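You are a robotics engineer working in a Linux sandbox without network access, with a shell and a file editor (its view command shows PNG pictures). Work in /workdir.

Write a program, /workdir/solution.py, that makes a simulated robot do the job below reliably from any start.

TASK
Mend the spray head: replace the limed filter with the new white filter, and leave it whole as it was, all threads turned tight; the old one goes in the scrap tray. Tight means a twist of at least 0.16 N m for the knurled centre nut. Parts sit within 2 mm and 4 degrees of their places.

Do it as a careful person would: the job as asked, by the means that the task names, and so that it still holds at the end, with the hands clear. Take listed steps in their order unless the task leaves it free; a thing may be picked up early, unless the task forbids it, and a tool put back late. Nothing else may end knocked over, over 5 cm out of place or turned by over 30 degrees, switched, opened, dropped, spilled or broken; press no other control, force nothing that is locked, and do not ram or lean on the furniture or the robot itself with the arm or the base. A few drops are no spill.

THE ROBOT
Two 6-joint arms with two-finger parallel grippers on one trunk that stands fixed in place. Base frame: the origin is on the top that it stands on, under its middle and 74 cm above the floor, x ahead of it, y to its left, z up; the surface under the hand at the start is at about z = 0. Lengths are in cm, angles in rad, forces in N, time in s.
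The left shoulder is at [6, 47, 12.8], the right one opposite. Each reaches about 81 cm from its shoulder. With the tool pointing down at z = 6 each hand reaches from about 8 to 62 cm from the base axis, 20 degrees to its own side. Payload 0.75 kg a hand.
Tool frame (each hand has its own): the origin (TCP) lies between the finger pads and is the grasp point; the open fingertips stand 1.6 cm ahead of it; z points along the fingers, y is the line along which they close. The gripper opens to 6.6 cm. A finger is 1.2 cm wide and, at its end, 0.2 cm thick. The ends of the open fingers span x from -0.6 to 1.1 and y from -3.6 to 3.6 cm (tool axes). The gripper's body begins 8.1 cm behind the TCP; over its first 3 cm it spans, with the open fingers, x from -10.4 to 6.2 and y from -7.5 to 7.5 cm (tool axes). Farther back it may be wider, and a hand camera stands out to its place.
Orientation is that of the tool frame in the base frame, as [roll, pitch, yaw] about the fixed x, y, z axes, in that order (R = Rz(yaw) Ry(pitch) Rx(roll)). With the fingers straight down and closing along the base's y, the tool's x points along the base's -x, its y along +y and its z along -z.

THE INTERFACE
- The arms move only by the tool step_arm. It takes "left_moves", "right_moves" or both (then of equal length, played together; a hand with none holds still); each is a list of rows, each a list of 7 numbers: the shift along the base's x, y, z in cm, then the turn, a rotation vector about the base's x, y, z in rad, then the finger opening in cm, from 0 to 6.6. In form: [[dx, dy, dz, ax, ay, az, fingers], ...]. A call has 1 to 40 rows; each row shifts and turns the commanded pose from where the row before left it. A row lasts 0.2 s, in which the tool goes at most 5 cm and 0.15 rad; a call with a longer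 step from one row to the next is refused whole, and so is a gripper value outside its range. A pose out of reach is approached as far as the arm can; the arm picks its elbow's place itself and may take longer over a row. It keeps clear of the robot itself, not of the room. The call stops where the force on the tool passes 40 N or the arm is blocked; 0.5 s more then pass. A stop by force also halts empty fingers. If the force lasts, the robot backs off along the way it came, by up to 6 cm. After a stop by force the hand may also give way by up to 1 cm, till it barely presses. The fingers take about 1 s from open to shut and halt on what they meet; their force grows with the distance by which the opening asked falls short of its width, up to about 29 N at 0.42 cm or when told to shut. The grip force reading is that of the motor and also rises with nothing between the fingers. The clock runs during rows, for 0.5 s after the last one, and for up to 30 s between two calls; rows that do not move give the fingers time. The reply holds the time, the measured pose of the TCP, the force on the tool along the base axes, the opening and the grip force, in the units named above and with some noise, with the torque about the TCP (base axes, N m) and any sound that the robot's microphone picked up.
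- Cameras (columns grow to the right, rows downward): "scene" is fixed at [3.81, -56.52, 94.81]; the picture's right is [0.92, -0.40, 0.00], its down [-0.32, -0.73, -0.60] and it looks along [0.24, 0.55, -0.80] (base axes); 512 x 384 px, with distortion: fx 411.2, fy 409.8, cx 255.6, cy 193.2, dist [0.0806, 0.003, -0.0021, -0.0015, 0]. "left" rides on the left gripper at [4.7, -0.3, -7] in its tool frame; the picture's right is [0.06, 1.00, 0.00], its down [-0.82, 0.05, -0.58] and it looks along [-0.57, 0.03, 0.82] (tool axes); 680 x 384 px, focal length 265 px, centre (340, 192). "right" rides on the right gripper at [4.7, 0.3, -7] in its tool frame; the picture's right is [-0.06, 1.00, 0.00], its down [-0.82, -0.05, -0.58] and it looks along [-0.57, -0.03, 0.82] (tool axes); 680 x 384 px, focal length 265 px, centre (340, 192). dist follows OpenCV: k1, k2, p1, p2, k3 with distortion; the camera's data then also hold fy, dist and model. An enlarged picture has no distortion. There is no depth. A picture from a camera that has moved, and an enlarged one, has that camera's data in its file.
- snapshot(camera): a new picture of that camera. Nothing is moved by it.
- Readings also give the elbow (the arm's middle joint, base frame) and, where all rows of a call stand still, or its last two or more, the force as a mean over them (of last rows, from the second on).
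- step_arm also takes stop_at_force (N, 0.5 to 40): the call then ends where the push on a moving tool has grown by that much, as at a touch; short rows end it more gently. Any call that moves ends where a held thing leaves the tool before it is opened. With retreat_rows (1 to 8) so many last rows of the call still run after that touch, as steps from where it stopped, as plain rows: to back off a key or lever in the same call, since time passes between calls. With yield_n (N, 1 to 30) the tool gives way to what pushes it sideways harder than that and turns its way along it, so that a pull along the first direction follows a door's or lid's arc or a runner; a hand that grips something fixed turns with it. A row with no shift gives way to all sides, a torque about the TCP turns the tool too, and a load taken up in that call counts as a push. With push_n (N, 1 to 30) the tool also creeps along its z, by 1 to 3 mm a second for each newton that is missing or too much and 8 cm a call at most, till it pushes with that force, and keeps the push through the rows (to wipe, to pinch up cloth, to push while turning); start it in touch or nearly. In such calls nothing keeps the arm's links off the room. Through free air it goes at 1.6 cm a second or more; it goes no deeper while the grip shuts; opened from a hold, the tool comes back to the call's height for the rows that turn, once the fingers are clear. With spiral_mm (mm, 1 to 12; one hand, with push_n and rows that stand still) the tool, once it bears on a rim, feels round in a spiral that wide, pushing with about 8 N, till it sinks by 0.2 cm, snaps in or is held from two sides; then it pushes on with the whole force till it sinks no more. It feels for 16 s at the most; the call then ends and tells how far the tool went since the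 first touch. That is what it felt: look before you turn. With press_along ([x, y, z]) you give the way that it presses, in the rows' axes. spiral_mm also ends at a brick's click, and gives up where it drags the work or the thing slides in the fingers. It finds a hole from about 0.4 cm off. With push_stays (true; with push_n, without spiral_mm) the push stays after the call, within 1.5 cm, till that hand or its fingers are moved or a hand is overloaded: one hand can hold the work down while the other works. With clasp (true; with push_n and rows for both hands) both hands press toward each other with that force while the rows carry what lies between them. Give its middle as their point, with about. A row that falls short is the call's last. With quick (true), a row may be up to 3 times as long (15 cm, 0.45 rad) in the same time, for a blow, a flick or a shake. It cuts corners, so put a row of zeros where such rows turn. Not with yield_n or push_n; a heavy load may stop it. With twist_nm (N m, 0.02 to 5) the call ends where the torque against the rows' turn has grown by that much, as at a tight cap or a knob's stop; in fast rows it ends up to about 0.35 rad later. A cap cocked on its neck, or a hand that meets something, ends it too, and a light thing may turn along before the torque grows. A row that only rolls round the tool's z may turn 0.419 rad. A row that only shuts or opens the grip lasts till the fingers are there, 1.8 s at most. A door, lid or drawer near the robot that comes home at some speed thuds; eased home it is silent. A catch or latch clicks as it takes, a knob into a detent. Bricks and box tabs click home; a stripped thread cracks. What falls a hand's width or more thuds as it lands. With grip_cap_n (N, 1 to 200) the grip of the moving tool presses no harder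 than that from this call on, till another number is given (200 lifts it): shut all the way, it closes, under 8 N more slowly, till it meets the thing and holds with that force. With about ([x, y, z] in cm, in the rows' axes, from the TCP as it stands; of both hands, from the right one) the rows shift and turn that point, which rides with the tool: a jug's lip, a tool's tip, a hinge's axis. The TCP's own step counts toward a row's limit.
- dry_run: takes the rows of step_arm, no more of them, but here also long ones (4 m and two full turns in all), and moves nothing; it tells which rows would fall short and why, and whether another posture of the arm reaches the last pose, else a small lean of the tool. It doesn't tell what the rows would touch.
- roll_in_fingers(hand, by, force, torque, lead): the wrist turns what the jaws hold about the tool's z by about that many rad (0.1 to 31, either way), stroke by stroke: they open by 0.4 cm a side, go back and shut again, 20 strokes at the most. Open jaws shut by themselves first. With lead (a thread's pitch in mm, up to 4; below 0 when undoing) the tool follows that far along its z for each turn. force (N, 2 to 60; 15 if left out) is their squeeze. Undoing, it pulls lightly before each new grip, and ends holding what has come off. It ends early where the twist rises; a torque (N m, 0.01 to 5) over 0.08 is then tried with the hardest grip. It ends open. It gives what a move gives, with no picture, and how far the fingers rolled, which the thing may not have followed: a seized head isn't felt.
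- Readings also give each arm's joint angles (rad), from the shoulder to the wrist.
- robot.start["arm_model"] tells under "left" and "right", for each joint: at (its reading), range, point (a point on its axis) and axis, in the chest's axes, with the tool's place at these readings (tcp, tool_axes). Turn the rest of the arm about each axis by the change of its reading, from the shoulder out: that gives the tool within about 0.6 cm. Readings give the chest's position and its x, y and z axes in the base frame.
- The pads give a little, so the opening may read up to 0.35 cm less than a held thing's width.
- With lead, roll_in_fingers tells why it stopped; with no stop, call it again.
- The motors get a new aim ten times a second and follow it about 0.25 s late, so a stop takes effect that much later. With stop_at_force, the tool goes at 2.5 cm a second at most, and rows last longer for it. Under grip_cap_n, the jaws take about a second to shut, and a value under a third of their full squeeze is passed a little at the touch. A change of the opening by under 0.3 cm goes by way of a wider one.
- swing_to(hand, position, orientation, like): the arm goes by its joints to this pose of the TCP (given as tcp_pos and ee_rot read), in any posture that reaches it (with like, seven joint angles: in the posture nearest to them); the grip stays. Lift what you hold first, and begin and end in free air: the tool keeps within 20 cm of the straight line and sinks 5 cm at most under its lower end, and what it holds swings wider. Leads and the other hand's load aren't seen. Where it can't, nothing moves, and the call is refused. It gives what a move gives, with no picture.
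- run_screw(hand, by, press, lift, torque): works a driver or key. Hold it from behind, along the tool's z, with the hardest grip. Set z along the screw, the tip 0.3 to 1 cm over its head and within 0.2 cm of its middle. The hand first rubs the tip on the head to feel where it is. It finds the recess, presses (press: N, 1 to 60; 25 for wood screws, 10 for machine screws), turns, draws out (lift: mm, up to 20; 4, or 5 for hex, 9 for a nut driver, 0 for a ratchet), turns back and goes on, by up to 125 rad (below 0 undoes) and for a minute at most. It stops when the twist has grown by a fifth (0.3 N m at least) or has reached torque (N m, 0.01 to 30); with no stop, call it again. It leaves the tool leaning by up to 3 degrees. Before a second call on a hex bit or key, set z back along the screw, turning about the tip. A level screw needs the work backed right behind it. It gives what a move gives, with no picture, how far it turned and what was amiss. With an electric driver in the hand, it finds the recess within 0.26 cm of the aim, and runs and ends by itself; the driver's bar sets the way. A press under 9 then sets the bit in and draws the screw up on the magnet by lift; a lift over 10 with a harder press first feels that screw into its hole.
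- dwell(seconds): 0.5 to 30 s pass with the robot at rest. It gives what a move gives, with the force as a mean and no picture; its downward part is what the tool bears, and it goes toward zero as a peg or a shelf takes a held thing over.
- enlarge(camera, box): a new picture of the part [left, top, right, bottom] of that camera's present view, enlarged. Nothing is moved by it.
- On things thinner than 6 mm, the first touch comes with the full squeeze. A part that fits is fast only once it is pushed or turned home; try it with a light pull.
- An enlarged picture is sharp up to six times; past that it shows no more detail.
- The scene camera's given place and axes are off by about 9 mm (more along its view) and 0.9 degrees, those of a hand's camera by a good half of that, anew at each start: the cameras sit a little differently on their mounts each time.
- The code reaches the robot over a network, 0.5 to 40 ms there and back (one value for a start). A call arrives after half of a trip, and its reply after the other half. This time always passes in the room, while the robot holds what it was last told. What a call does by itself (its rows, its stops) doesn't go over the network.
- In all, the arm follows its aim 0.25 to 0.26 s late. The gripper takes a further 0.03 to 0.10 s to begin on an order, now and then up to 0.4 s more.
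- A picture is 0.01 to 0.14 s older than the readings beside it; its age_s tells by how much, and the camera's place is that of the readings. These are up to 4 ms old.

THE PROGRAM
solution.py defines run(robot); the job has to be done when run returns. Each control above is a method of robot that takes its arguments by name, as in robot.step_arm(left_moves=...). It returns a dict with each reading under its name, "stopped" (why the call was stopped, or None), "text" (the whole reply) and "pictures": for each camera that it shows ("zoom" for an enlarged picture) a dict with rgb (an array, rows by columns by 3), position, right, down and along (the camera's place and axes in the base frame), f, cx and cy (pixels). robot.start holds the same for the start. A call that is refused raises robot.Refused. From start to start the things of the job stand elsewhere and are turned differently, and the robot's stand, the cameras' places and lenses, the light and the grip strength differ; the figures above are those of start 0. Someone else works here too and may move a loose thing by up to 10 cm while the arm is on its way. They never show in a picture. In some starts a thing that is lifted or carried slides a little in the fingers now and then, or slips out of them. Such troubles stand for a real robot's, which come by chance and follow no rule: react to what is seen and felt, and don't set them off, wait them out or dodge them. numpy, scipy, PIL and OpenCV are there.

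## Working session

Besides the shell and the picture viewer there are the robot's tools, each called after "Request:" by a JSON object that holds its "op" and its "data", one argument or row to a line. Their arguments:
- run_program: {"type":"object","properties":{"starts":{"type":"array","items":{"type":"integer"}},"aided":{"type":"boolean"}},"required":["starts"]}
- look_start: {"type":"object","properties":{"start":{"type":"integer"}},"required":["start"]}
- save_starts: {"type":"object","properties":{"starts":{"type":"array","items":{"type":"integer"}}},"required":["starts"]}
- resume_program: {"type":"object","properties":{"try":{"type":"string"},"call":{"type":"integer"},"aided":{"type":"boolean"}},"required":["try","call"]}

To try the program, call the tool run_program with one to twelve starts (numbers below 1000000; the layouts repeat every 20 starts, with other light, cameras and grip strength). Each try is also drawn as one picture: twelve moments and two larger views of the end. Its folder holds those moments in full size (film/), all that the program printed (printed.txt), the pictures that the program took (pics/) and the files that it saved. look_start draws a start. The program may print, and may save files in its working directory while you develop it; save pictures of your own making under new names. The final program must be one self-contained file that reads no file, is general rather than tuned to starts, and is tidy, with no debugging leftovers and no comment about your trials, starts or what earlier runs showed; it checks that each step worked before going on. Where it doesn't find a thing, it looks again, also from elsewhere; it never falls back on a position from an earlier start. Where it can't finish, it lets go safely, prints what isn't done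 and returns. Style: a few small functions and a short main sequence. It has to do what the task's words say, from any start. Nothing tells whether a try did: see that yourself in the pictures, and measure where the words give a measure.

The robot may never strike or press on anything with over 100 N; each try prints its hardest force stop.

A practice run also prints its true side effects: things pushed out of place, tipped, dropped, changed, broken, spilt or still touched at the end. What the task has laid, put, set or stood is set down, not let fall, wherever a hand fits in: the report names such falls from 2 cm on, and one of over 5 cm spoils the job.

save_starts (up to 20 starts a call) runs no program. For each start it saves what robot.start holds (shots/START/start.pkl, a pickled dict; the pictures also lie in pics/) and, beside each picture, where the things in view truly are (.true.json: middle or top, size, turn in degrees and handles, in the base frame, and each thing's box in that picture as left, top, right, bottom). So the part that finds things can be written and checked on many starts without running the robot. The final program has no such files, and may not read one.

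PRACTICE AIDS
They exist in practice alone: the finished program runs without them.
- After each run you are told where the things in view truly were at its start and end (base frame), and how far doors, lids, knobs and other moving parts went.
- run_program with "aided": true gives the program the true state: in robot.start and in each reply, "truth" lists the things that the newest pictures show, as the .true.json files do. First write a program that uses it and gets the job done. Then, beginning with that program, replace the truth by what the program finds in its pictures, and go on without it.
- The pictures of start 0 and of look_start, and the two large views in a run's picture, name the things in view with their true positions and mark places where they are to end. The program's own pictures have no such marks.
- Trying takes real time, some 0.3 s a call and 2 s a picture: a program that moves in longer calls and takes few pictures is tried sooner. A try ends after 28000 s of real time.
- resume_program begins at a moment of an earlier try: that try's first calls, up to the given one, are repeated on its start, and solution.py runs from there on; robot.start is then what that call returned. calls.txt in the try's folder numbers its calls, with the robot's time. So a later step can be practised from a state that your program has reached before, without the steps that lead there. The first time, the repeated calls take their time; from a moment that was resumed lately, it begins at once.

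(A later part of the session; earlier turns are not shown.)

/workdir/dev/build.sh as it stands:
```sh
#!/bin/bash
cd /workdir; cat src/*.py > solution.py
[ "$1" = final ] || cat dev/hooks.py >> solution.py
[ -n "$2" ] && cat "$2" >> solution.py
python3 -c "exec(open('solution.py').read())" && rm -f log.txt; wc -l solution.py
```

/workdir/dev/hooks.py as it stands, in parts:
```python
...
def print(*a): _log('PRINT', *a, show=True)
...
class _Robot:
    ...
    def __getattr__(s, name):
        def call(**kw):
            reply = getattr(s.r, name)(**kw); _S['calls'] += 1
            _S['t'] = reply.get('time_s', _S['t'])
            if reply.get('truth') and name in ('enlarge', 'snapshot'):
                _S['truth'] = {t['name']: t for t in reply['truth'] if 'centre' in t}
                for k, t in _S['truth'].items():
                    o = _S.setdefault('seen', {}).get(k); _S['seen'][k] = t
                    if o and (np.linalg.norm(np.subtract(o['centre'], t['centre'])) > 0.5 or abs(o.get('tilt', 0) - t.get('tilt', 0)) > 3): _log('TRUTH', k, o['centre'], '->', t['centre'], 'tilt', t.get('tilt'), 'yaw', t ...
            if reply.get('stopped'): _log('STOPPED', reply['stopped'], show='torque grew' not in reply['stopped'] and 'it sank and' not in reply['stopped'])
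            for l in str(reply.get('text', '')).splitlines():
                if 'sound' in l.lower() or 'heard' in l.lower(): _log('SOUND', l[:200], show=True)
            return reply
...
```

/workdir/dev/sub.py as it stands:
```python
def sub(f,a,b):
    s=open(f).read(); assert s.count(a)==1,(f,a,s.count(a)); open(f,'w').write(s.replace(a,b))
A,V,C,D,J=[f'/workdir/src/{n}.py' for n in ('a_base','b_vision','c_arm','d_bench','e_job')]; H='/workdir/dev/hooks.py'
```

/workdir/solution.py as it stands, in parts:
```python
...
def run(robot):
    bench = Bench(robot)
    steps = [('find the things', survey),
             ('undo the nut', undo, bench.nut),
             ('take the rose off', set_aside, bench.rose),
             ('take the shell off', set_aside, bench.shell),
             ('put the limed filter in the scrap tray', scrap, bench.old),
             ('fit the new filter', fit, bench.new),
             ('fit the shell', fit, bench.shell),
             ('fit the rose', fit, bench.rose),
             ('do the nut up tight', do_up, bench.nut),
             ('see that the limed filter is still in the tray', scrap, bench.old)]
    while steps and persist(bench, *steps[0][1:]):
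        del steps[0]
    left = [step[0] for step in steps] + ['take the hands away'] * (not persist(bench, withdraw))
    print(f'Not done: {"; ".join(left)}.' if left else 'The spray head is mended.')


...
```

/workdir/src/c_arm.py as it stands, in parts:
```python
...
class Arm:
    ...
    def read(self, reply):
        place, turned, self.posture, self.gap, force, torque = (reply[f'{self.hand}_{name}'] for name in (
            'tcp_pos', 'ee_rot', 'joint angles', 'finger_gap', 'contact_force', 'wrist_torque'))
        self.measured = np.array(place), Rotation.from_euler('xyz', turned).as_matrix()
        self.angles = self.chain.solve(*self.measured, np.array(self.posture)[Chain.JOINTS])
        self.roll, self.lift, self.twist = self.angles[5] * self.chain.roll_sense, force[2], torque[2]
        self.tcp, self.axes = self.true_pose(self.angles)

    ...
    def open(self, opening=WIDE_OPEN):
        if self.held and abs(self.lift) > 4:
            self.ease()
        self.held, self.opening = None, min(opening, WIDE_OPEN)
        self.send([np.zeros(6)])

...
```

View /workdir/runs/041_start238/film.png

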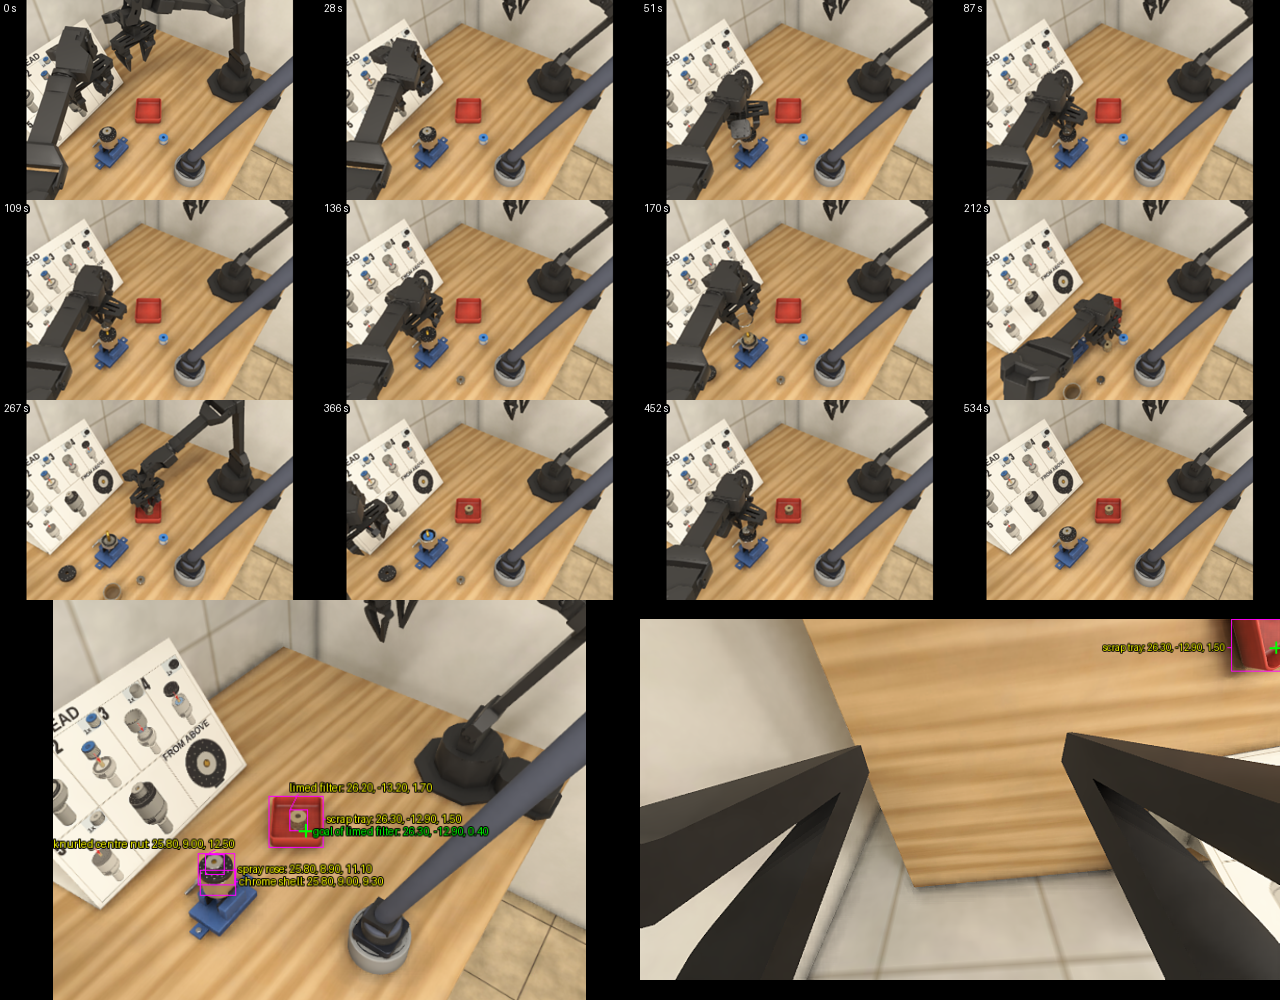

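```bash
cd /workdir && cat > dev/t_yaw.py <<'E'
import sys,glob,re
for d in sorted(sum([glob.glob(a) for a in sys.argv[1:]],[])):
    out=[]
    for l in open(d+'/log.txt'):
        m=re.search(r'best_yaw \w+ (shell|rose) .*\((-?[\d.]+(?:e-\d+)?), (-?[\d.]+)\)',l)
        if re.search(r'> (set_down|pick)',l): out.append([re.search(r'> (\w+)',l)[1],None,None,None])
        if m and out: out[-1][1:]=m[1],round(float(m[2]),2),round(float(m[3]),1)
    s=''
    for p in ('shell','rose'):
        s+=f' | {p}: '+' '.join(f'{o[0][0]}{o[2]}({o[3]})' for o in out if o[1]==p)[0:100]
    print(d[5:],s)
E
python3 dev/t_yaw.py 'runs/041_*' 'runs/039_*'; grep -n "best_yaw" runs/041_start233/log.txt | head -5
```

```text
039_start219  | shell: p0.0(0.6) s0.0(3.3) p0.0(3.1) | rose: p0.0(0.7) s0.3(3.1) p0.3(2.8)
039_start220  | shell: p0.0(0.6) s0.0(3.7) p0.0(3.5) | rose: p0.0(0.7) s0.0(3.1) p0.0(3.1)
039_start222  | shell: p0.0(0.6) s0.0(4.4) p0.0(4.2) | rose: p0.0(0.6) s0.0(2.9) p0.0(3.0)
039_start223  | shell: p0.0(0.6) s0.0(3.1) p0.0(3.1) p0.0(6.3) | rose: p0.0(0.6) s0.0(2.9) p0.0(2.8)
039_start224  | shell: p0.0(0.6) s0.0(4.5) p0.0(4.4) | rose: p0.0(0.6) s0.0(3.4) p0.0(3.4)
039_start225  | shell: p0.0(0.6) s0.0(4.8) p0.0(4.8) | rose: p0.0(0.6) s0.0(3.9) p0.0(3.6)
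039_start226  | shell: p0.0(0.6) s0.0(3.3) p0.0(3.1) p0.0(1.4) | rose: p0.0(0.7) s0.0(3.2) p0.0(3.2)
039_start227  | shell: p0.0(0.6) s0.0(5.2) p0.0(5.2) | rose: p0.0(0.6) s0.0(2.3) p0.0(1.7)
039_start228  | shell: p0.0(0.6) s0.0(3.8) p0.0(3.8) | rose: p0.0(0.6) s0.0(5.8) p0.0(5.4)
039_start229  | shell: p0.0(0.6) s0.0(2.8) p0.0(3.0) | rose: p0.0(0.6) s0.0(2.9) p0.0(2.8)
039_start230  | shell: p0.0(0.6) s0.0(3.6) p0.0(3.6) | rose: p0.0(0.7) s0.4(3.1) p0.4(3.0)
039_start231  | shell: p0.0(0.6) s0.0(2.5) p0.0(7.1) | rose: p0.0(0.6) s-0.9(2.6) p-0.9(2.4)
041_start232  | shell: p0.0(0.6) s0.0(1.9) p0.0(1.8) | rose: p0.0(0.6) s0.0(3.2) p0.0(3.1)
041_start233  | shell: p0.0(0.6) s0.0(2.5) p0.0(2.4) | rose: p0.0(0.6) s0.0(2.2) p0.0(2.2)
041_start234  | shell: p0.0(0.6) s0.0(3.3) p0.0(3.4) | rose: p0.0(0.7) s0.0(3.4) p0.0(3.4)
041_start235  | shell: p0.0(0.6) s-2.6(2.6) p-2.6(2.1) | rose: p0.0(0.6) s1.1(2.0) p1.1(1.9)
041_start236  | shell: p0.0(0.6) s0.0(3.6) p0.0(3.7) | rose: p0.0(0.6) s0.0(4.3) p0.0(4.2)
041_start237  | shell: p0.0(0.6) s0.0(3.3) p0.0(3.1) | rose: p0.0(0.6) s0.0(3.5) p0.0(3.4)
041_start238  | shell: p0.0(0.6) s0.0(3.5) p0.0(3.3) | rose: p0.0(0.6) s0.0(3.7) p0.0(3.7)
041_start239  | shell: p0.0(0.6) s0.0(3.3) p0.0(3.2) | rose: p0.0(0.7) s-0.3(2.9) p-0.3(3.0)
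041_start240  | shell: p0.0(0.6) s0.0(3.3) p0.0(3.3) | rose: p0.0(0.7) s0.0(3.1) p0.0(3.0)
041_start241  | shell: p0.0(0.6) s0.0(3.2) p0.0(3.2) | rose: p0.0(0.6) s0.0(4.2) p0.0(4.2)
041_start242  | shell: p0.0(0.6) s0.0(3.5) p0.0(3.4) | rose: p0.0(0.6) s0.0(3.7) p0.0(3.7)
041_start243  | shell: p0.0(0.6) s0.0(3.2) p0.0(3.3) | rose: p0.0(0.6) s0.0(3.1) p0.0(3.4)
74: 107.6 #70      best_yaw left nut [31.   22.    1.95] 3.62 (0.0, 2.7574176180833545)
90: 124.8 #83        best_yaw left rose [30.63  8.71 12.7 ] 6.6 (0.0, 0.649999999999999)
93: 126.3 #84        best_yaw left rose [30.63  8.71 12.7 ] 6.6 (0.0, 0.649999999999999)
109: 136.3 #95      best_yaw left rose [19.  16.   2.3] 6.36 (0.0, 2.2324973252677043)
125: 150.7 #108       best_yaw left shell [30.63  8.71 10.5 ] 6.6 (0.0, 0.5999999999999996)
```

```bash
cd /workdir && grep -n "shell" runs/041_start233/log.txt | grep -E "> (set_aside|fit)"; awk '/> set_aside shell/,/> scrap/' runs/041_start233/log.txt | cut -c1-170 | grep -v -E "face|best_yaw|plan_grip"; echo ......; awk '/> fit shell/,/> fit rose/' runs/041_start233/log.txt | cut -c1-170| grep -v -E "face|best_yaw|plan_grip"
```

```text
123: 150.7 #108 > set_aside shell
342: 334.8 #279 > fit shell
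 150.7 #108 > set_aside shell
 150.7 #108   > pick left shell
 152.3 #109     move left [30.63  8.71 18.5 ]  err [-0.23  0.05  0.06] rot [-0. -0.  0.] Fz -1.6 gap 6.37
 153.4 #110     move left [30.9   8.71 13.8 ] 2.5  err [-0.18 -0.01  0.01] rot [-0.  0.  0.] Fz 3.1 gap 6.37
 154.7 #112     move left [30.95  8.75 12.8 ] 2.5  err [ 0.14 -0.05 -0.07] rot [-0.  0.  0.] Fz 1.9 gap 6.37
 155.4 #113     move left [30.95  8.75 12.8 ] 2.5  err [ 0.06  0.09 -0.31] rot [0.2 0.2 0. ] Fz -0.5 gap 6.37
 156.2 #114     move left [30.95  8.75 12.8 ] 2.5  err [-0.03 -0.07 -0.05] rot [0.1 0.1 0. ] Fz -2.6 gap 6.37
 157.3 #115       move left [30.95  8.75 12.2 ] 0.4  err [ 0.02 -0.14  0.18] rot [-0.4 -0.3 -0.3] Fz 0.8 gap 6.37
 159.1 #116       move left [30.95  8.75 11.82] 0.4  err [-0.03 -0.04 -0.07] rot [ 0.  -0.  -0.3] Fz 0.5 gap 6.37
 160.0 #117       move left [30.95  8.75 11.21] 0.4  err [ 0.   -0.11  0.23] rot [ 0.  -0.  -0.3] Fz 2.3 gap 6.37
 161.0 #118       move left [30.95  8.75 10.88] 0.4  err [ 0.07  0.03 -0.11] rot [-0.1 -0.2  0. ] Fz 2.8 gap 6.37
 161.7 #119       move left [30.95  8.75 10.5 ] 0.4  err [ 0.1   0.03 -0.1 ] rot [0.1 0.1 0.2] Fz 2.0 gap 6.37
 161.7 #119     lower left [30.95  8.75 10.5 ] -> False tcp [31.05  8.78 10.4 ] tilt [-0.1  0.1] Fz 2.0 Tz -0.03 gap 6.37 q6 0.96
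 162.4 #120     move left [30.95  8.75 10.5 ] 2.5  err [-0.05  0.23 -0.28] rot [ 0.3  0.2 -0.1] Fz -0.1 gap 6.37
 163.2 #121     move left [30.95  8.75 10.5 ] 2.5  err [0.03 0.13 0.05] rot [-0.  -0.  -0.1] Fz -2.8 gap 6.37
 163.9 #122     move left [30.95  8.75 10.5 ] 2.5  err [-0.01  0.04  0.11] rot [-0.  -0.  -0.1] Fz -0.7 gap 6.37
 166.1 #124     grip left shell -> None tcp [30.96  8.78 10.64] tilt [ 0.2 -0.1] Fz -0.5 Tz 0.02 gap 5.31 q6 0.96
 166.1 #125     upright left -0.0018695206342314425 shell tilt [0. 0.] foot in tool [0.23 0.03 3.06] bias [0. 0. 0.] foot [30.73  8.8   7.59] Fz -0.5
 166.1 #125     way_out shell [0. 0. 0.]
 168.2 #126     move left [30.96  8.78 12.64] 0.7  err [ 0.08 -0.05 -0.26] rot [ 0. -0.  0.] Fz -3.3 gap 5.31
 169.3 #127     move left [30.96  8.78 18.5 ] 2.5  err [0.04 0.05 0.1 ] rot [-0.1 -0.   0.2] Fz -2.9 gap 5.31
 170.2 #128   free_spot shell [41.5 19.   0. ]
 170.2 #128   > set_down left [41.5 19.   0. ]
 172.4 #129     move left [41.5 19.  18.5]  err [-0.06  0.12 -0.09] rot [ 0.3  0.5 -0. ] Fz -1.6 gap 5.28
 172.4 #130     upright left 0.0 shell tilt [0. 0.] foot in tool [ 0.39 -0.07  2.97] bias [ 0.1   0.09 -0.21] foot [41.04 19.05 15.44] Fz -1.6
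 174.2 #131     move left [41.89 19.07  9.97] 2.5  err [0.12 0.11 0.39] rot [-0.1 -0.2  0. ] Fz 1.9 gap 5.28
 175.4 #132     move left [41.89 19.07  4.57] 2.5  err [-0.06  0.24  0.31] rot [-0.2 -0.2 -0. ] Fz 2.0 gap 5.28
 176.3 #133       move left [41.89 19.07  4.33] 0.4  err [-0.09  0.17 -0.31] rot [ 0.3  0.4 -0.1] Fz 0.3 gap 5.28
 177.5 #134       move left [41.89 19.07  3.47] 0.4  err [ 0.01 -0.14 -0.11] rot [0.  0.  0.4] Fz 2.1 gap 5.28
 178.4 #135       move left [41.89 19.07  2.8 ] 0.4  err [ 0.06 -0.08  0.12] rot [-0.1  0.  -0. ] Fz 10.3 gap 5.28
 178.4 #135     lower left [41.89 19.07  1.47] -> True tcp [41.95 18.99  2.92] tilt [-0.  -0.1] Fz 10.3 Tz 0.01 gap 5.28 q6 0.63
 180.8 #137     open left 6.3 -> None tcp [41.98 18.97  2.97] tilt [-0.  -0.1] Fz -0.3 Tz 0.03 gap 6.27 q6 0.63
 182.4 #138     move left [41.98 18.97  4.97] 0.7  err [ 0.01 -0.05 -0.3 ] rot [0.1 0.2 0. ] Fz -4.4 gap 6.27
 184.1 #139     move left [41.98 18.97 18.5 ] 2.5  err [-0.03 -0.05 -0.17] rot [ 0.   0.3 -0. ] Fz -3.9 gap 6.27
 184.9 #140 > scrap limed filter
......
 334.8 #279 > fit shell
 334.8 #279   > pick left shell
 336.2 #280     move left [30.6   8.59 17.63] 0.7  err [-0.09  0.02  0.  ] rot [-0.1 -0.1  0. ] Fz -4.0 gap 6.58
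 337.0 #281     move left [30.6   8.59 18.5 ] 2.5  err [-0.03 -0.02  0.11] rot [-0.2 -0.1  0. ] Fz -2.9 gap 6.58
 339.5 #283     move left [41.56 18.92 18.5 ]  err [-0.29  0.04 -0.53] rot [ 0.4  0.7 -0.1] Fz -0.5 gap 6.58
 340.4 #285     move left [41.61 18.99 18.5 ]  err [-0.    0.07 -0.2 ] rot [ 0.   0.  -0.1] Fz -2.9 gap 6.58
 341.8 #286     move left [41.88 18.99 11.  ] 2.5  err [ 0.12 -0.18  0.43] rot [-0.5 -0.6 -0.1] Fz 1.8 gap 6.58
 343.3 #288     move left [41.91 18.95  5.81] 2.5  err [ 0.23 -0.08  0.45] rot [-0.4 -0.6 -0.1] Fz 1.5 gap 6.58
 344.6 #290     move left [41.93 18.98  4.75] 2.5  err [ 0.13  0.02 -0.01] rot [0.1 0.1 0.2] Fz 2.2 gap 6.58
 345.3 #291     move left [41.93 18.98  4.75] 2.5  err [ 0.12  0.07 -0.19] rot [0.  0.  0.1] Fz -1.3 gap 6.58
 346.0 #292     move left [41.93 18.98  4.75] 2.5  err [ 0.08  0.07 -0.18] rot [ 0.   0.1 -0.2] Fz -1.7 gap 6.58
 347.8 #293       move left [41.93 18.98  4.03] 0.4  err [-0.18  0.16 -0.02] rot [ 0.   0.1 -0.3] Fz 1.3 gap 6.58
 348.7 #294       move left [41.93 18.98  3.46] 0.4  err [-0.13  0.05 -0.05] rot [0.2 0.3 0.3] Fz 0.3 gap 6.58
 349.9 #295       move left [41.93 18.98  2.86] 0.4  err [ 0.07 -0.22  0.05] rot [-0.2 -0.2 -0. ] Fz 2.0 gap 6.58
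 350.8 #296       move left [41.93 18.98  2.45] 0.4  err [ 0.01 -0.07  0.01] rot [ 0.   0.1 -0.2] Fz 1.3 gap 6.58
 350.8 #296     lower left [41.93 18.98  2.45] -> False tcp [41.94 18.91  2.46] tilt [-0.1  0. ] Fz 1.3 Tz 0.02 gap 6.58 q6 0.63
 353.2 #298     grip left shell -> None tcp [41.96 18.94  2.48] tilt [-0.1  0. ] Fz -0.1 Tz 0.01 gap 5.27 q6 0.63
 353.2 #298     way_out shell [0. 0. 0.]
 354.8 #299     move left [41.96 18.94  4.48] 0.7  err [ 0.02 -0.   -0.31] rot [0.2 0.4 0. ] Fz -3.9 gap 5.27
 356.5 #300     move left [41.96 18.94 18.5 ] 2.5  err [ 0.21  0.03 -0.44] rot [0.1 0.3 0. ] Fz -3.7 gap 5.27
 359.1 #302   move left [30.63  8.71 18.5 ]  err [-0.23  0.26 -0.38] rot [ 0.6  0.4 -0.1] Fz -3.7 gap 5.27
 359.1 #302   > slide_on left 7.8
 359.1 #303     upright left -0.0020706784465655535 shell tilt [0. 0.] foot in tool [ 0.33 -0.06  2.53] bias [ 0.1   0.09 -0.21] foot [30.07  8.91 15.59] Fz -3.7
 360.4 #304     move left [30.96  8.78 17.03] 2.5  err [-0.09 -0.02  0.54] rot [-0.6 -0.2  0. ] Fz 3.1 gap 5.27
 361.1 #305     move left [30.96  8.78 17.03] 2.5  err [0.07 0.02 0.  ] rot [-0.3 -0.   0. ] Fz 2.4 gap 5.27
 361.9 #306     move left [30.96  8.78 16.13] 2.5  err [ 0.09  0.01 -0.03] rot [-0.1  0.1  0. ] Fz 2.8 gap 5.27
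 362.6 #307     move left [30.96  8.78 16.13] 2.5  err [ 0.1  -0.01 -0.18] rot [ 0.3 -0.2  0. ] Fz 0.4 gap 5.27
 363.4 #308     move left [30.96  8.78 16.13] 2.5  err [-0.09 -0.08 -0.23] rot [ 0.1  0.2 -0.1] Fz -1.7 gap 5.27
 364.1 #309     move left [30.96  8.78 16.13] 2.5  err [-0.01 -0.11  0.11] rot [ 0.   0.2 -0. ] Fz -4.3 gap 5.27
 364.9 #310     move left [30.96  8.78 16.13] 2.5  err [ 0.03 -0.05  0.01] rot [-0.1  0.1 -0. ] Fz 1.1 gap 5.27
 365.8 #311       move left [30.96  8.78 15.59] 0.4  err [0.11 0.05 0.26] rot [ 0.1 -0.3 -0.1] Fz 1.0 gap 5.27
 367.6 #312       move left [30.96  8.78 15.3 ] 0.4  err [ 0.06  0.14 -0.24] rot [-0.2 -0.  -0.1] Fz 2.0 gap 5.27
 368.5 #313       move left [30.96  8.78 14.51] 0.4  err [ 0.11  0.09 -0.05] rot [ 0.2  0.2 -0. ] Fz 2.3 gap 5.27
 369.5 #314       move left [30.96  8.78 13.91] 0.4  err [ 0.05 -0.05 -0.21] rot [-0.2 -0.  -0.1] Fz 1.9 gap 5.27
 370.4 #315       move left [30.96  8.78 13.15] 0.4  err [-0.03 -0.06  0.06] rot [-0.2 -0.   0.3] Fz 2.8 gap 5.27
 371.4 #316       move left [30.96  8.78 12.66] 0.4  err [-0.04 -0.05 -0.05] rot [-0.1  0.1  0.1] Fz 0.7 gap 5.27
 372.3 #317       move left [30.96  8.78 12.06] 0.4  err [-0.04 -0.06  0.15] rot [-0.1 -0.  -0.3] Fz 3.1 gap 5.27
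 373.3 #318       move left [30.96  8.78 11.66] 0.4  err [-0.01 -0.1   0.04] rot [ 0.   0.1 -0.3] Fz 1.5 gap 5.27
 374.2 #319       move left [30.96  8.78 11.15] 0.4  err [-0.06  0.02 -0.06] rot [-0.   0.2  0.1] Fz 3.2 gap 5.27
 375.2 #320       move left [30.96  8.78 10.54] 0.4  err [ 0.05 -0.01  0.01] rot [ 0.1 -0.3  0.1] Fz 3.3 gap 5.27
 376.1 #321       move left [30.96  8.78  9.99] 0.4  err [-0.03 -0.04  0.29] rot [ 0.1 -0.3  0. ] Fz 13.0 gap 5.27
 376.1 #321     lower left [30.96  8.78  9.73] -> True tcp [30.93  8.74 10.28] tilt [0.3 0.1] Fz 13.0 Tz 0.01 gap 5.27 q6 0.96
 376.1 #322     upright left -0.0020706784465655535 shell tilt [0. 0.] foot in tool [ 0.32 -0.06  2.53] bias [ 0.1   0.09 -0.21] foot [30.61  8.68  7.76] Fz 13.0
 378.4 #324   open left 6.5 -> None tcp [30.93  8.75 10.29] tilt [0.3 0.1] Fz -0.2 Tz -0.01 gap 6.48 q6 0.96
 380.0 #325   move left [30.63  8.71 16.  ] 1.5  err [ 0.01  0.21 -0.4 ] rot [ 0.4  0.2 -0.1] Fz -3.6 gap 6.48
 380.0 #326 > fit rose
```

```bash
cd /workdir && cp -r src src_bak_041 && python3 - <<'E'
exec(open('dev/sub.py').read())
sub(H,"or abs(o.get('tilt', 0) - t.get('tilt', 0)) > 3):","or abs(o.get('tilt', 0) - t.get('tilt', 0)) > 3 or (k in ('spray rose', 'chrome shell') and abs(o.get('yaw', 0) - t.get('yaw', 0)) > 0.9)):")
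E
dev/build.sh dev
```

```text
1359 solution.py
```

Request:
{"op": "run_program", "data": {
  "starts": [233,237,240,241],
  "aided": true
}}

```text
start 233: the program ran to its end; ended at 596 s after 495 calls; force stops 0; side effects: none; picture: runs/042_start233/film.png
truly, at the start (base frame, cm): white filter middle [25.3, -7.4, 1.3], turned 170.0 degrees; chrome shell middle [30.8, 9.0, 9.3], turned -90.0 degrees; spray rose middle [30.8, 9.0, 11.1], turned -90.0 degrees; knurled centre nut middle [30.8, 9.0, 12.5], turned -90.0 degrees; scrap tray top [39.2, -11.4, 0.4], turned -16.0 degrees; scrap tray middle [39.2, -11.4, 1.5], turned -16.0 degrees; leaflet middle [60.3, 7.4, 13.3], turned -88.0 degrees
truly, at the end (base frame, cm): chrome shell middle [30.8, 9.0, 9.3], turned -76.0 degrees; spray rose middle [30.8, 9.0, 11.1], turned -92.0 degrees; knurled centre nut middle [30.8, 9.0, 12.5], turned -3.0 degrees; limed filter middle [38.7, -11.2, 1.7], turned -90.0 degrees; scrap tray top [39.2, -11.4, 0.4], turned -16.0 degrees
 184.7 #140         STOPPED stopped in row 2 (left hand): the held thing left the tool; the commanded pose is now the measured one
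 184.7 #140 PRINT Trouble: the shell is not in the fingers.
 359.7 #303 PRINT Trouble: the shell is not where it was.
 595.8 #495 PRINT The spray head is mended.
 595.8 #495 END cpu 54

start 237: the program ran to its end; ended at 538 s after 425 calls; force stops 0; side effects: none; picture: runs/042_start237/film.png
truly, at the start (base frame, cm): white filter middle [38.2, -6.7, 1.3], turned -173.0 degrees; chrome shell middle [30.8, 14.0, 9.3], turned -90.0 degrees; spray rose middle [30.8, 14.0, 11.1], turned -90.0 degrees; knurled centre nut middle [30.8, 14.0, 12.5], turned -90.0 degrees; scrap tray top [21.3, 3.0, 0.4], turned 105.0 degrees; scrap tray middle [21.3, 3.0, 1.5], turned 105.0 degrees; leaflet middle [52.1, 17.6, 13.3], turned -92.0 degrees
truly, at the end (base frame, cm): white filter middle [30.8, 14.0, 9.1], turned -134.0 degrees; chrome shell middle [30.8, 14.0, 9.3], turned -105.0 degrees; spray rose middle [30.8, 13.9, 11.1], turned -91.0 degrees; knurled centre nut middle [30.8, 14.0, 12.5], turned -11.0 degrees; limed filter middle [20.7, 3.1, 1.7], turned -90.0 degrees; scrap tray top [21.3, 3.0, 0.4], turned 105.0 degrees; leaflet middle [52.1, 17.6, 13.3], turned -92.0 degrees
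 538.0 #425 PRINT The spray head is mended.
 538.0 #425 END cpu 42

start 240: the program ran to its end; ended at 519 s after 423 calls; force stops 0; side effects: none; picture: runs/042_start240/film.png
truly, at the start (base frame, cm): white filter middle [30.4, 3.5, 1.3], turned -171.0 degrees; chrome shell middle [30.8, 19.0, 9.3], turned -90.0 degrees; spray rose middle [30.8, 19.0, 11.1], turned -90.0 degrees; knurled centre nut middle [30.8, 19.0, 12.5], turned -90.0 degrees; scrap tray top [21.0, -8.6, 0.4], turned -115.0 degrees; leaflet middle [59.9, 22.5, 13.3], turned -83.0 degrees
truly, at the end (base frame, cm): white filter middle [30.8, 19.0, 9.1], turned -170.0 degrees; chrome shell middle [30.9, 19.0, 9.3], turned -99.0 degrees; spray rose middle [30.9, 19.0, 11.1], turned -92.0 degrees; knurled centre nut middle [30.8, 19.0, 12.5], turned -25.0 degrees; limed filter middle [20.7, -8.8, 1.7], turned -44.0 degrees; scrap tray top [21.0, -8.6, 0.4], turned -115.0 degrees; leaflet middle [59.9, 22.5, 13.3], turned -83.0 degrees
 518.8 #423 PRINT The spray head is mended.
 518.8 #423 END cpu 45

start 241: the program ran to its end; ended at 572 s after 462 calls; force stops 0; side effects: none; picture: runs/042_start241/film.png
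truly, at the start (base frame, cm): white filter middle [26.0, 3.1, 1.3], turned -175.0 degrees; chrome shell middle [20.8, -1.0, 9.3], turned -90.0 degrees; spray rose middle [20.8, -1.0, 11.1], turned -90.0 degrees; knurled centre nut middle [20.8, -1.0, 12.5], turned -90.0 degrees; scrap tray top [15.4, -26.9, 0.4], turned -101.0 degrees; leaflet middle [39.3, 8.7, 13.3], turned -91.0 degrees; scrap tray middle [15.4, -26.9, 1.5], turned -101.0 degrees
truly, at the end (base frame, cm): white filter middle [20.8, -1.1, 9.1], turned 98.0 degrees; chrome shell middle [20.8, -1.1, 9.3], turned -91.0 degrees; spray rose middle [20.7, -1.0, 11.1], turned -92.0 degrees; knurled centre nut middle [20.8, -1.0, 12.5], turned -15.0 degrees; limed filter middle [15.4, -26.8, 1.7], turned -90.0 degrees; scrap tray top [15.4, -26.8, 0.4], turned -101.0 degrees; scrap tray middle [15.4, -26.8, 1.5], turned -101.0 degrees; descaler carton middle [51.8, 56.0, 3.0], turned -85.0 degrees; leaflet middle [39.3, 8.7, 13.3], turned -91.0 degrees
 571.6 #462 PRINT The spray head is mended.
 571.6 #462 END cpu 50
```

```bash
cd /workdir && for s in 233 237 240 241; do echo == $s; grep -E "TRUTH (spray|chrome)|^ *[0-9.]+ #[0-9]+ *> (set_aside|fit|do_up|undo)|> (pick|slide_on|set_down)|feel_in" runs/042_start$s/log.txt | awk '/> (undo|set_aside|fit (shell|rose)|do_up)/{p=1} /> (scrap|fit new)/{p=0} p' | grep -E "TRUTH|> (set_aside|fit|do_up)|feel_in" | sed -e 's/  */ /g' | cut -c1-130; done
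```

```text
== 233
 128.8 #86 > set_aside rose
 146.2 #104 TRUTH spray rose [30.8, 9.1, 11.1] -> [19.2, 16.4, 16.9] tilt 0 yaw -90.0
 158.8 #115 > set_aside shell
 161.7 #118 TRUTH spray rose [19.2, 16.4, 16.9] -> [19.3, 16.3, 0.7] tilt 0 yaw -90.0
 180.2 #137 TRUTH chrome shell [30.8, 9.0, 9.3] -> [41.2, 19.1, 17.0] tilt 1 yaw -90.0
 193.5 #149 TRUTH chrome shell [41.2, 19.1, 17.0] -> [41.8, 19.0, 1.5] tilt 0 yaw -89.0
 195.3 #151 > set_aside shell
 350.6 #293 > fit shell
 359.7 #303 TRUTH chrome shell [41.8, 19.0, 1.5] -> [37.4, 23.7, 1.5] tilt 0 yaw -75.0
 368.3 #312 TRUTH chrome shell [37.4, 23.7, 1.5] -> [35.0, 26.2, 1.5] tilt 0 yaw -76.0
 379.7 #319 > fit shell
 399.7 #340 TRUTH chrome shell [35.0, 26.2, 1.5] -> [30.4, 9.1, 17.7] tilt 1 yaw -75.0
 413.6 #354 TRUTH chrome shell [30.4, 9.1, 17.7] -> [30.8, 8.9, 9.8] tilt 1 yaw -75.0
 421.3 #355 feel_in left -> None tcp [30.87 8.75 10.25] tilt [ 1. -0.6] Fz 5.4 Tz -0.01 gap 5.11 q6 0.97
 421.3 #356 TRUTH chrome shell [30.8, 8.9, 9.8] -> [30.8, 9.0, 9.3] tilt 0 yaw -75.0
 425.3 #360 > fit rose
 447.7 #383 TRUTH spray rose [19.3, 16.3, 0.7] -> [30.3, 9.1, 17.3] tilt 0 yaw -90.0
 459.3 #395 TRUTH spray rose [30.3, 9.1, 17.3] -> [30.8, 9.0, 11.1] tilt 0 yaw -90.0
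 463.1 #399 > do_up nut
 579.7 #485 TRUTH chrome shell [30.8, 9.0, 9.3] -> [30.8, 9.0, 9.3] tilt 0 yaw -76.0
 579.7 #485 TRUTH spray rose [30.8, 9.0, 11.1] -> [30.8, 9.0, 11.1] tilt 0 yaw -92.0
== 237
 126.2 #81 > set_aside rose
 140.8 #95 TRUTH spray rose [30.8, 13.9, 11.1] -> [30.2, 29.4, 16.9] tilt 0 yaw -90.0
 153.6 #106 > set_aside shell
 156.5 #109 TRUTH spray rose [30.2, 29.4, 16.9] -> [30.8, 29.3, 0.7] tilt 0 yaw -90.0
 170.6 #122 TRUTH chrome shell [30.8, 14.0, 9.3] -> [10.8, 14.6, 17.3] tilt 0 yaw -91.0
 186.7 #136 TRUTH chrome shell [10.8, 14.6, 17.3] -> [10.9, 14.5, 1.5] tilt 0 yaw -90.0
 312.7 #246 > fit shell
 335.6 #268 TRUTH chrome shell [10.9, 14.5, 1.5] -> [30.6, 14.1, 17.4] tilt 1 yaw -104.0
 350.8 #284 TRUTH chrome shell [30.6, 14.1, 17.4] -> [30.8, 14.0, 9.3] tilt 0 yaw -104.0
 354.9 #288 > fit rose
 377.9 #311 TRUTH spray rose [30.8, 29.3, 0.7] -> [30.4, 14.2, 17.1] tilt 0 yaw -90.0
 391.5 #326 TRUTH spray rose [30.4, 14.2, 17.1] -> [30.8, 14.0, 11.1] tilt 0 yaw -90.0
 394.9 #330 > do_up nut
 438.9 #362 feel_in left -> None tcp [31.23 14.1 13.93] tilt [ 0.3 -0.7] Fz 0.9 Tz -0.01 gap 2.58 q6 2.83
 524.6 #416 TRUTH chrome shell [30.8, 14.0, 9.3] -> [30.8, 14.0, 9.3] tilt 0 yaw -105.0
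 524.6 #416 TRUTH spray rose [30.8, 13.9, 11.1] -> [30.8, 13.9, 11.1] tilt 0 yaw -91.0
== 240
 135.4 #91 > set_aside rose
 150.2 #106 TRUTH spray rose [30.8, 19.0, 11.1] -> [41.3, 8.6, 17.2] tilt 0 yaw -90.0
 162.4 #116 > set_aside shell
 165.3 #119 TRUTH spray rose [41.3, 8.6, 17.2] -> [41.7, 8.6, 0.7] tilt 0 yaw -90.0
 178.8 #132 TRUTH chrome shell [30.8, 18.9, 9.3] -> [30.8, 33.8, 17.3] tilt 0 yaw -90.0
 195.0 #146 TRUTH chrome shell [30.8, 33.8, 17.3] -> [31.1, 33.9, 1.5] tilt 0 yaw -90.0
 310.2 #252 > fit shell
 331.9 #274 TRUTH chrome shell [31.1, 33.9, 1.5] -> [30.5, 19.0, 17.7] tilt 0 yaw -89.0
 345.5 #289 TRUTH chrome shell [30.5, 19.0, 17.7] -> [30.9, 18.8, 9.8] tilt 1 yaw -96.0
 354.3 #290 feel_in left -> None tcp [30.95 19.02 10.19] tilt [ 0.6 -1.7] Fz 5.9 Tz -0.02 gap 5.22 q6 0.85
 354.3 #291 TRUTH chrome shell [30.9, 18.8, 9.8] -> [30.7, 19.0, 9.3] tilt 0 yaw -98.0
 358.1 #295 > fit rose
 381.0 #318 TRUTH spray rose [41.7, 8.6, 0.7] -> [30.6, 18.9, 16.9] tilt 0 yaw -91.0
 389.4 #328 TRUTH spray rose [30.6, 18.9, 16.9] -> [30.8, 19.1, 11.1] tilt 0 yaw -90.0
 392.7 #332 > do_up nut
 503.2 #413 TRUTH chrome shell [30.9, 19.0, 9.3] -> [30.9, 19.0, 9.3] tilt 0 yaw -99.0
 503.2 #413 TRUTH spray rose [30.9, 19.0, 11.1] -> [30.9, 19.0, 11.1] tilt 0 yaw -92.0
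== 241
 159.2 #107 > set_aside rose
 176.6 #124 TRUTH spray rose [20.8, -1.0, 11.1] -> [11.2, 12.4, 17.0] tilt 0 yaw -89.0
 189.4 #135 > set_aside shell
 192.3 #138 TRUTH spray rose [11.2, 12.4, 17.0] -> [11.7, 12.5, 0.7] tilt 0 yaw -89.0
 209.8 #154 TRUTH chrome shell [20.8, -1.1, 9.3] -> [20.0, 21.3, 17.5] tilt 0 yaw -90.0
 225.4 #168 TRUTH chrome shell [20.0, 21.3, 17.5] -> [20.6, 21.5, 1.5] tilt 0 yaw -90.0
 354.0 #283 > fit shell
 376.0 #305 TRUTH chrome shell [20.6, 21.5, 1.5] -> [20.5, -1.1, 16.9] tilt 1 yaw -90.0
 391.0 #321 TRUTH chrome shell [20.5, -1.1, 16.9] -> [20.7, -1.1, 9.3] tilt 1 yaw -90.0
 395.0 #325 > fit rose
 414.5 #345 TRUTH spray rose [11.7, 12.5, 0.7] -> [20.3, -1.0, 17.0] tilt 0 yaw -90.0
 427.1 #359 TRUTH spray rose [20.3, -1.0, 17.0] -> [20.7, -1.0, 11.1] tilt 0 yaw -90.0
 430.7 #363 > do_up nut
 468.1 #394 feel_in left -> None tcp [20.64 -0.65 14.19] tilt [0.4 2.5] Fz -3.5 Tz 0.02 gap 2.53 q6 2.86
 557.3 #452 TRUTH chrome shell [20.8, -1.1, 9.3] -> [20.8, -1.1, 9.3] tilt 0 yaw -91.0
 557.3 #452 TRUTH spray rose [20.7, -1.0, 11.1] -> [20.7, -1.0, 11.1] tilt 0 yaw -92.0
```

```bash
cd /workdir && python3 - <<'E'
exec(open('dev/sub.py').read())
sub(J,"""    print(f'Not done: {"; ".join(left)}.' if left else 'The spray head is mended.')""",
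"""    if left:
        print(f'Not done: {"; ".join(left)}.')
    else:
        print(f'The spray head is mended; the wrist read a twist of {bench.nut.twist:.2f} N m on the nut.')""")
E
dev/build.sh final; awk 'length>120' solution.py | wc -l; grep -n -E "open\(|truth|pickle|import " solution.py | grep -v -E "arm\.open|self\.open|def open"; grep -n "#" solution.py | cut -c1-150; python3 -m pyflakes solution.py 2>&1 | head; cp solution.py solution_final_043.py
```

```text
1263 solution.py
0
5:from contextlib import suppress
6:from functools import cached_property, partial
7:from itertools import chain
9:import cv2
10:import numpy as np
11:from scipy.ndimage import binary_opening
12:from scipy.optimize import least_squares
13:from scipy.spatial.transform import Rotation
16:MIDDLE = np.array([22.0, 0.0, 0.0])  # of the stretch of table that the arms reach
18:# Lower and upper limits of brightness, blueness and greenness, against those of the table.
28:# The colour, the height and the range of area of the scrap tray, as seen from above.
38:# Twists of the nut in N m, as the wrist reads them: with its own friction and noise.
85:# ---------------------------------------------------------------- pictures
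310:# ---------------------------------------------------------------- arms
349:    # How far each joint sags and how far friction holds it back; the shoulder's share of both grows with the reach.
567:# ---------------------------------------------------------------- the bench
615:    # The vice's base, tabs, jaws, spindle and handle: x and y range from the head's axis, and height.
779:# ---------------------------------------------------------------- finding things
917:# ---------------------------------------------------------------- moving parts
1102:# ---------------------------------------------------------------- the nut
1152:        # Both faces of the nut look alike, but it only takes the thread one way up.
1197:# ---------------------------------------------------------------- the job
python3.13: No module named pyflakes
```

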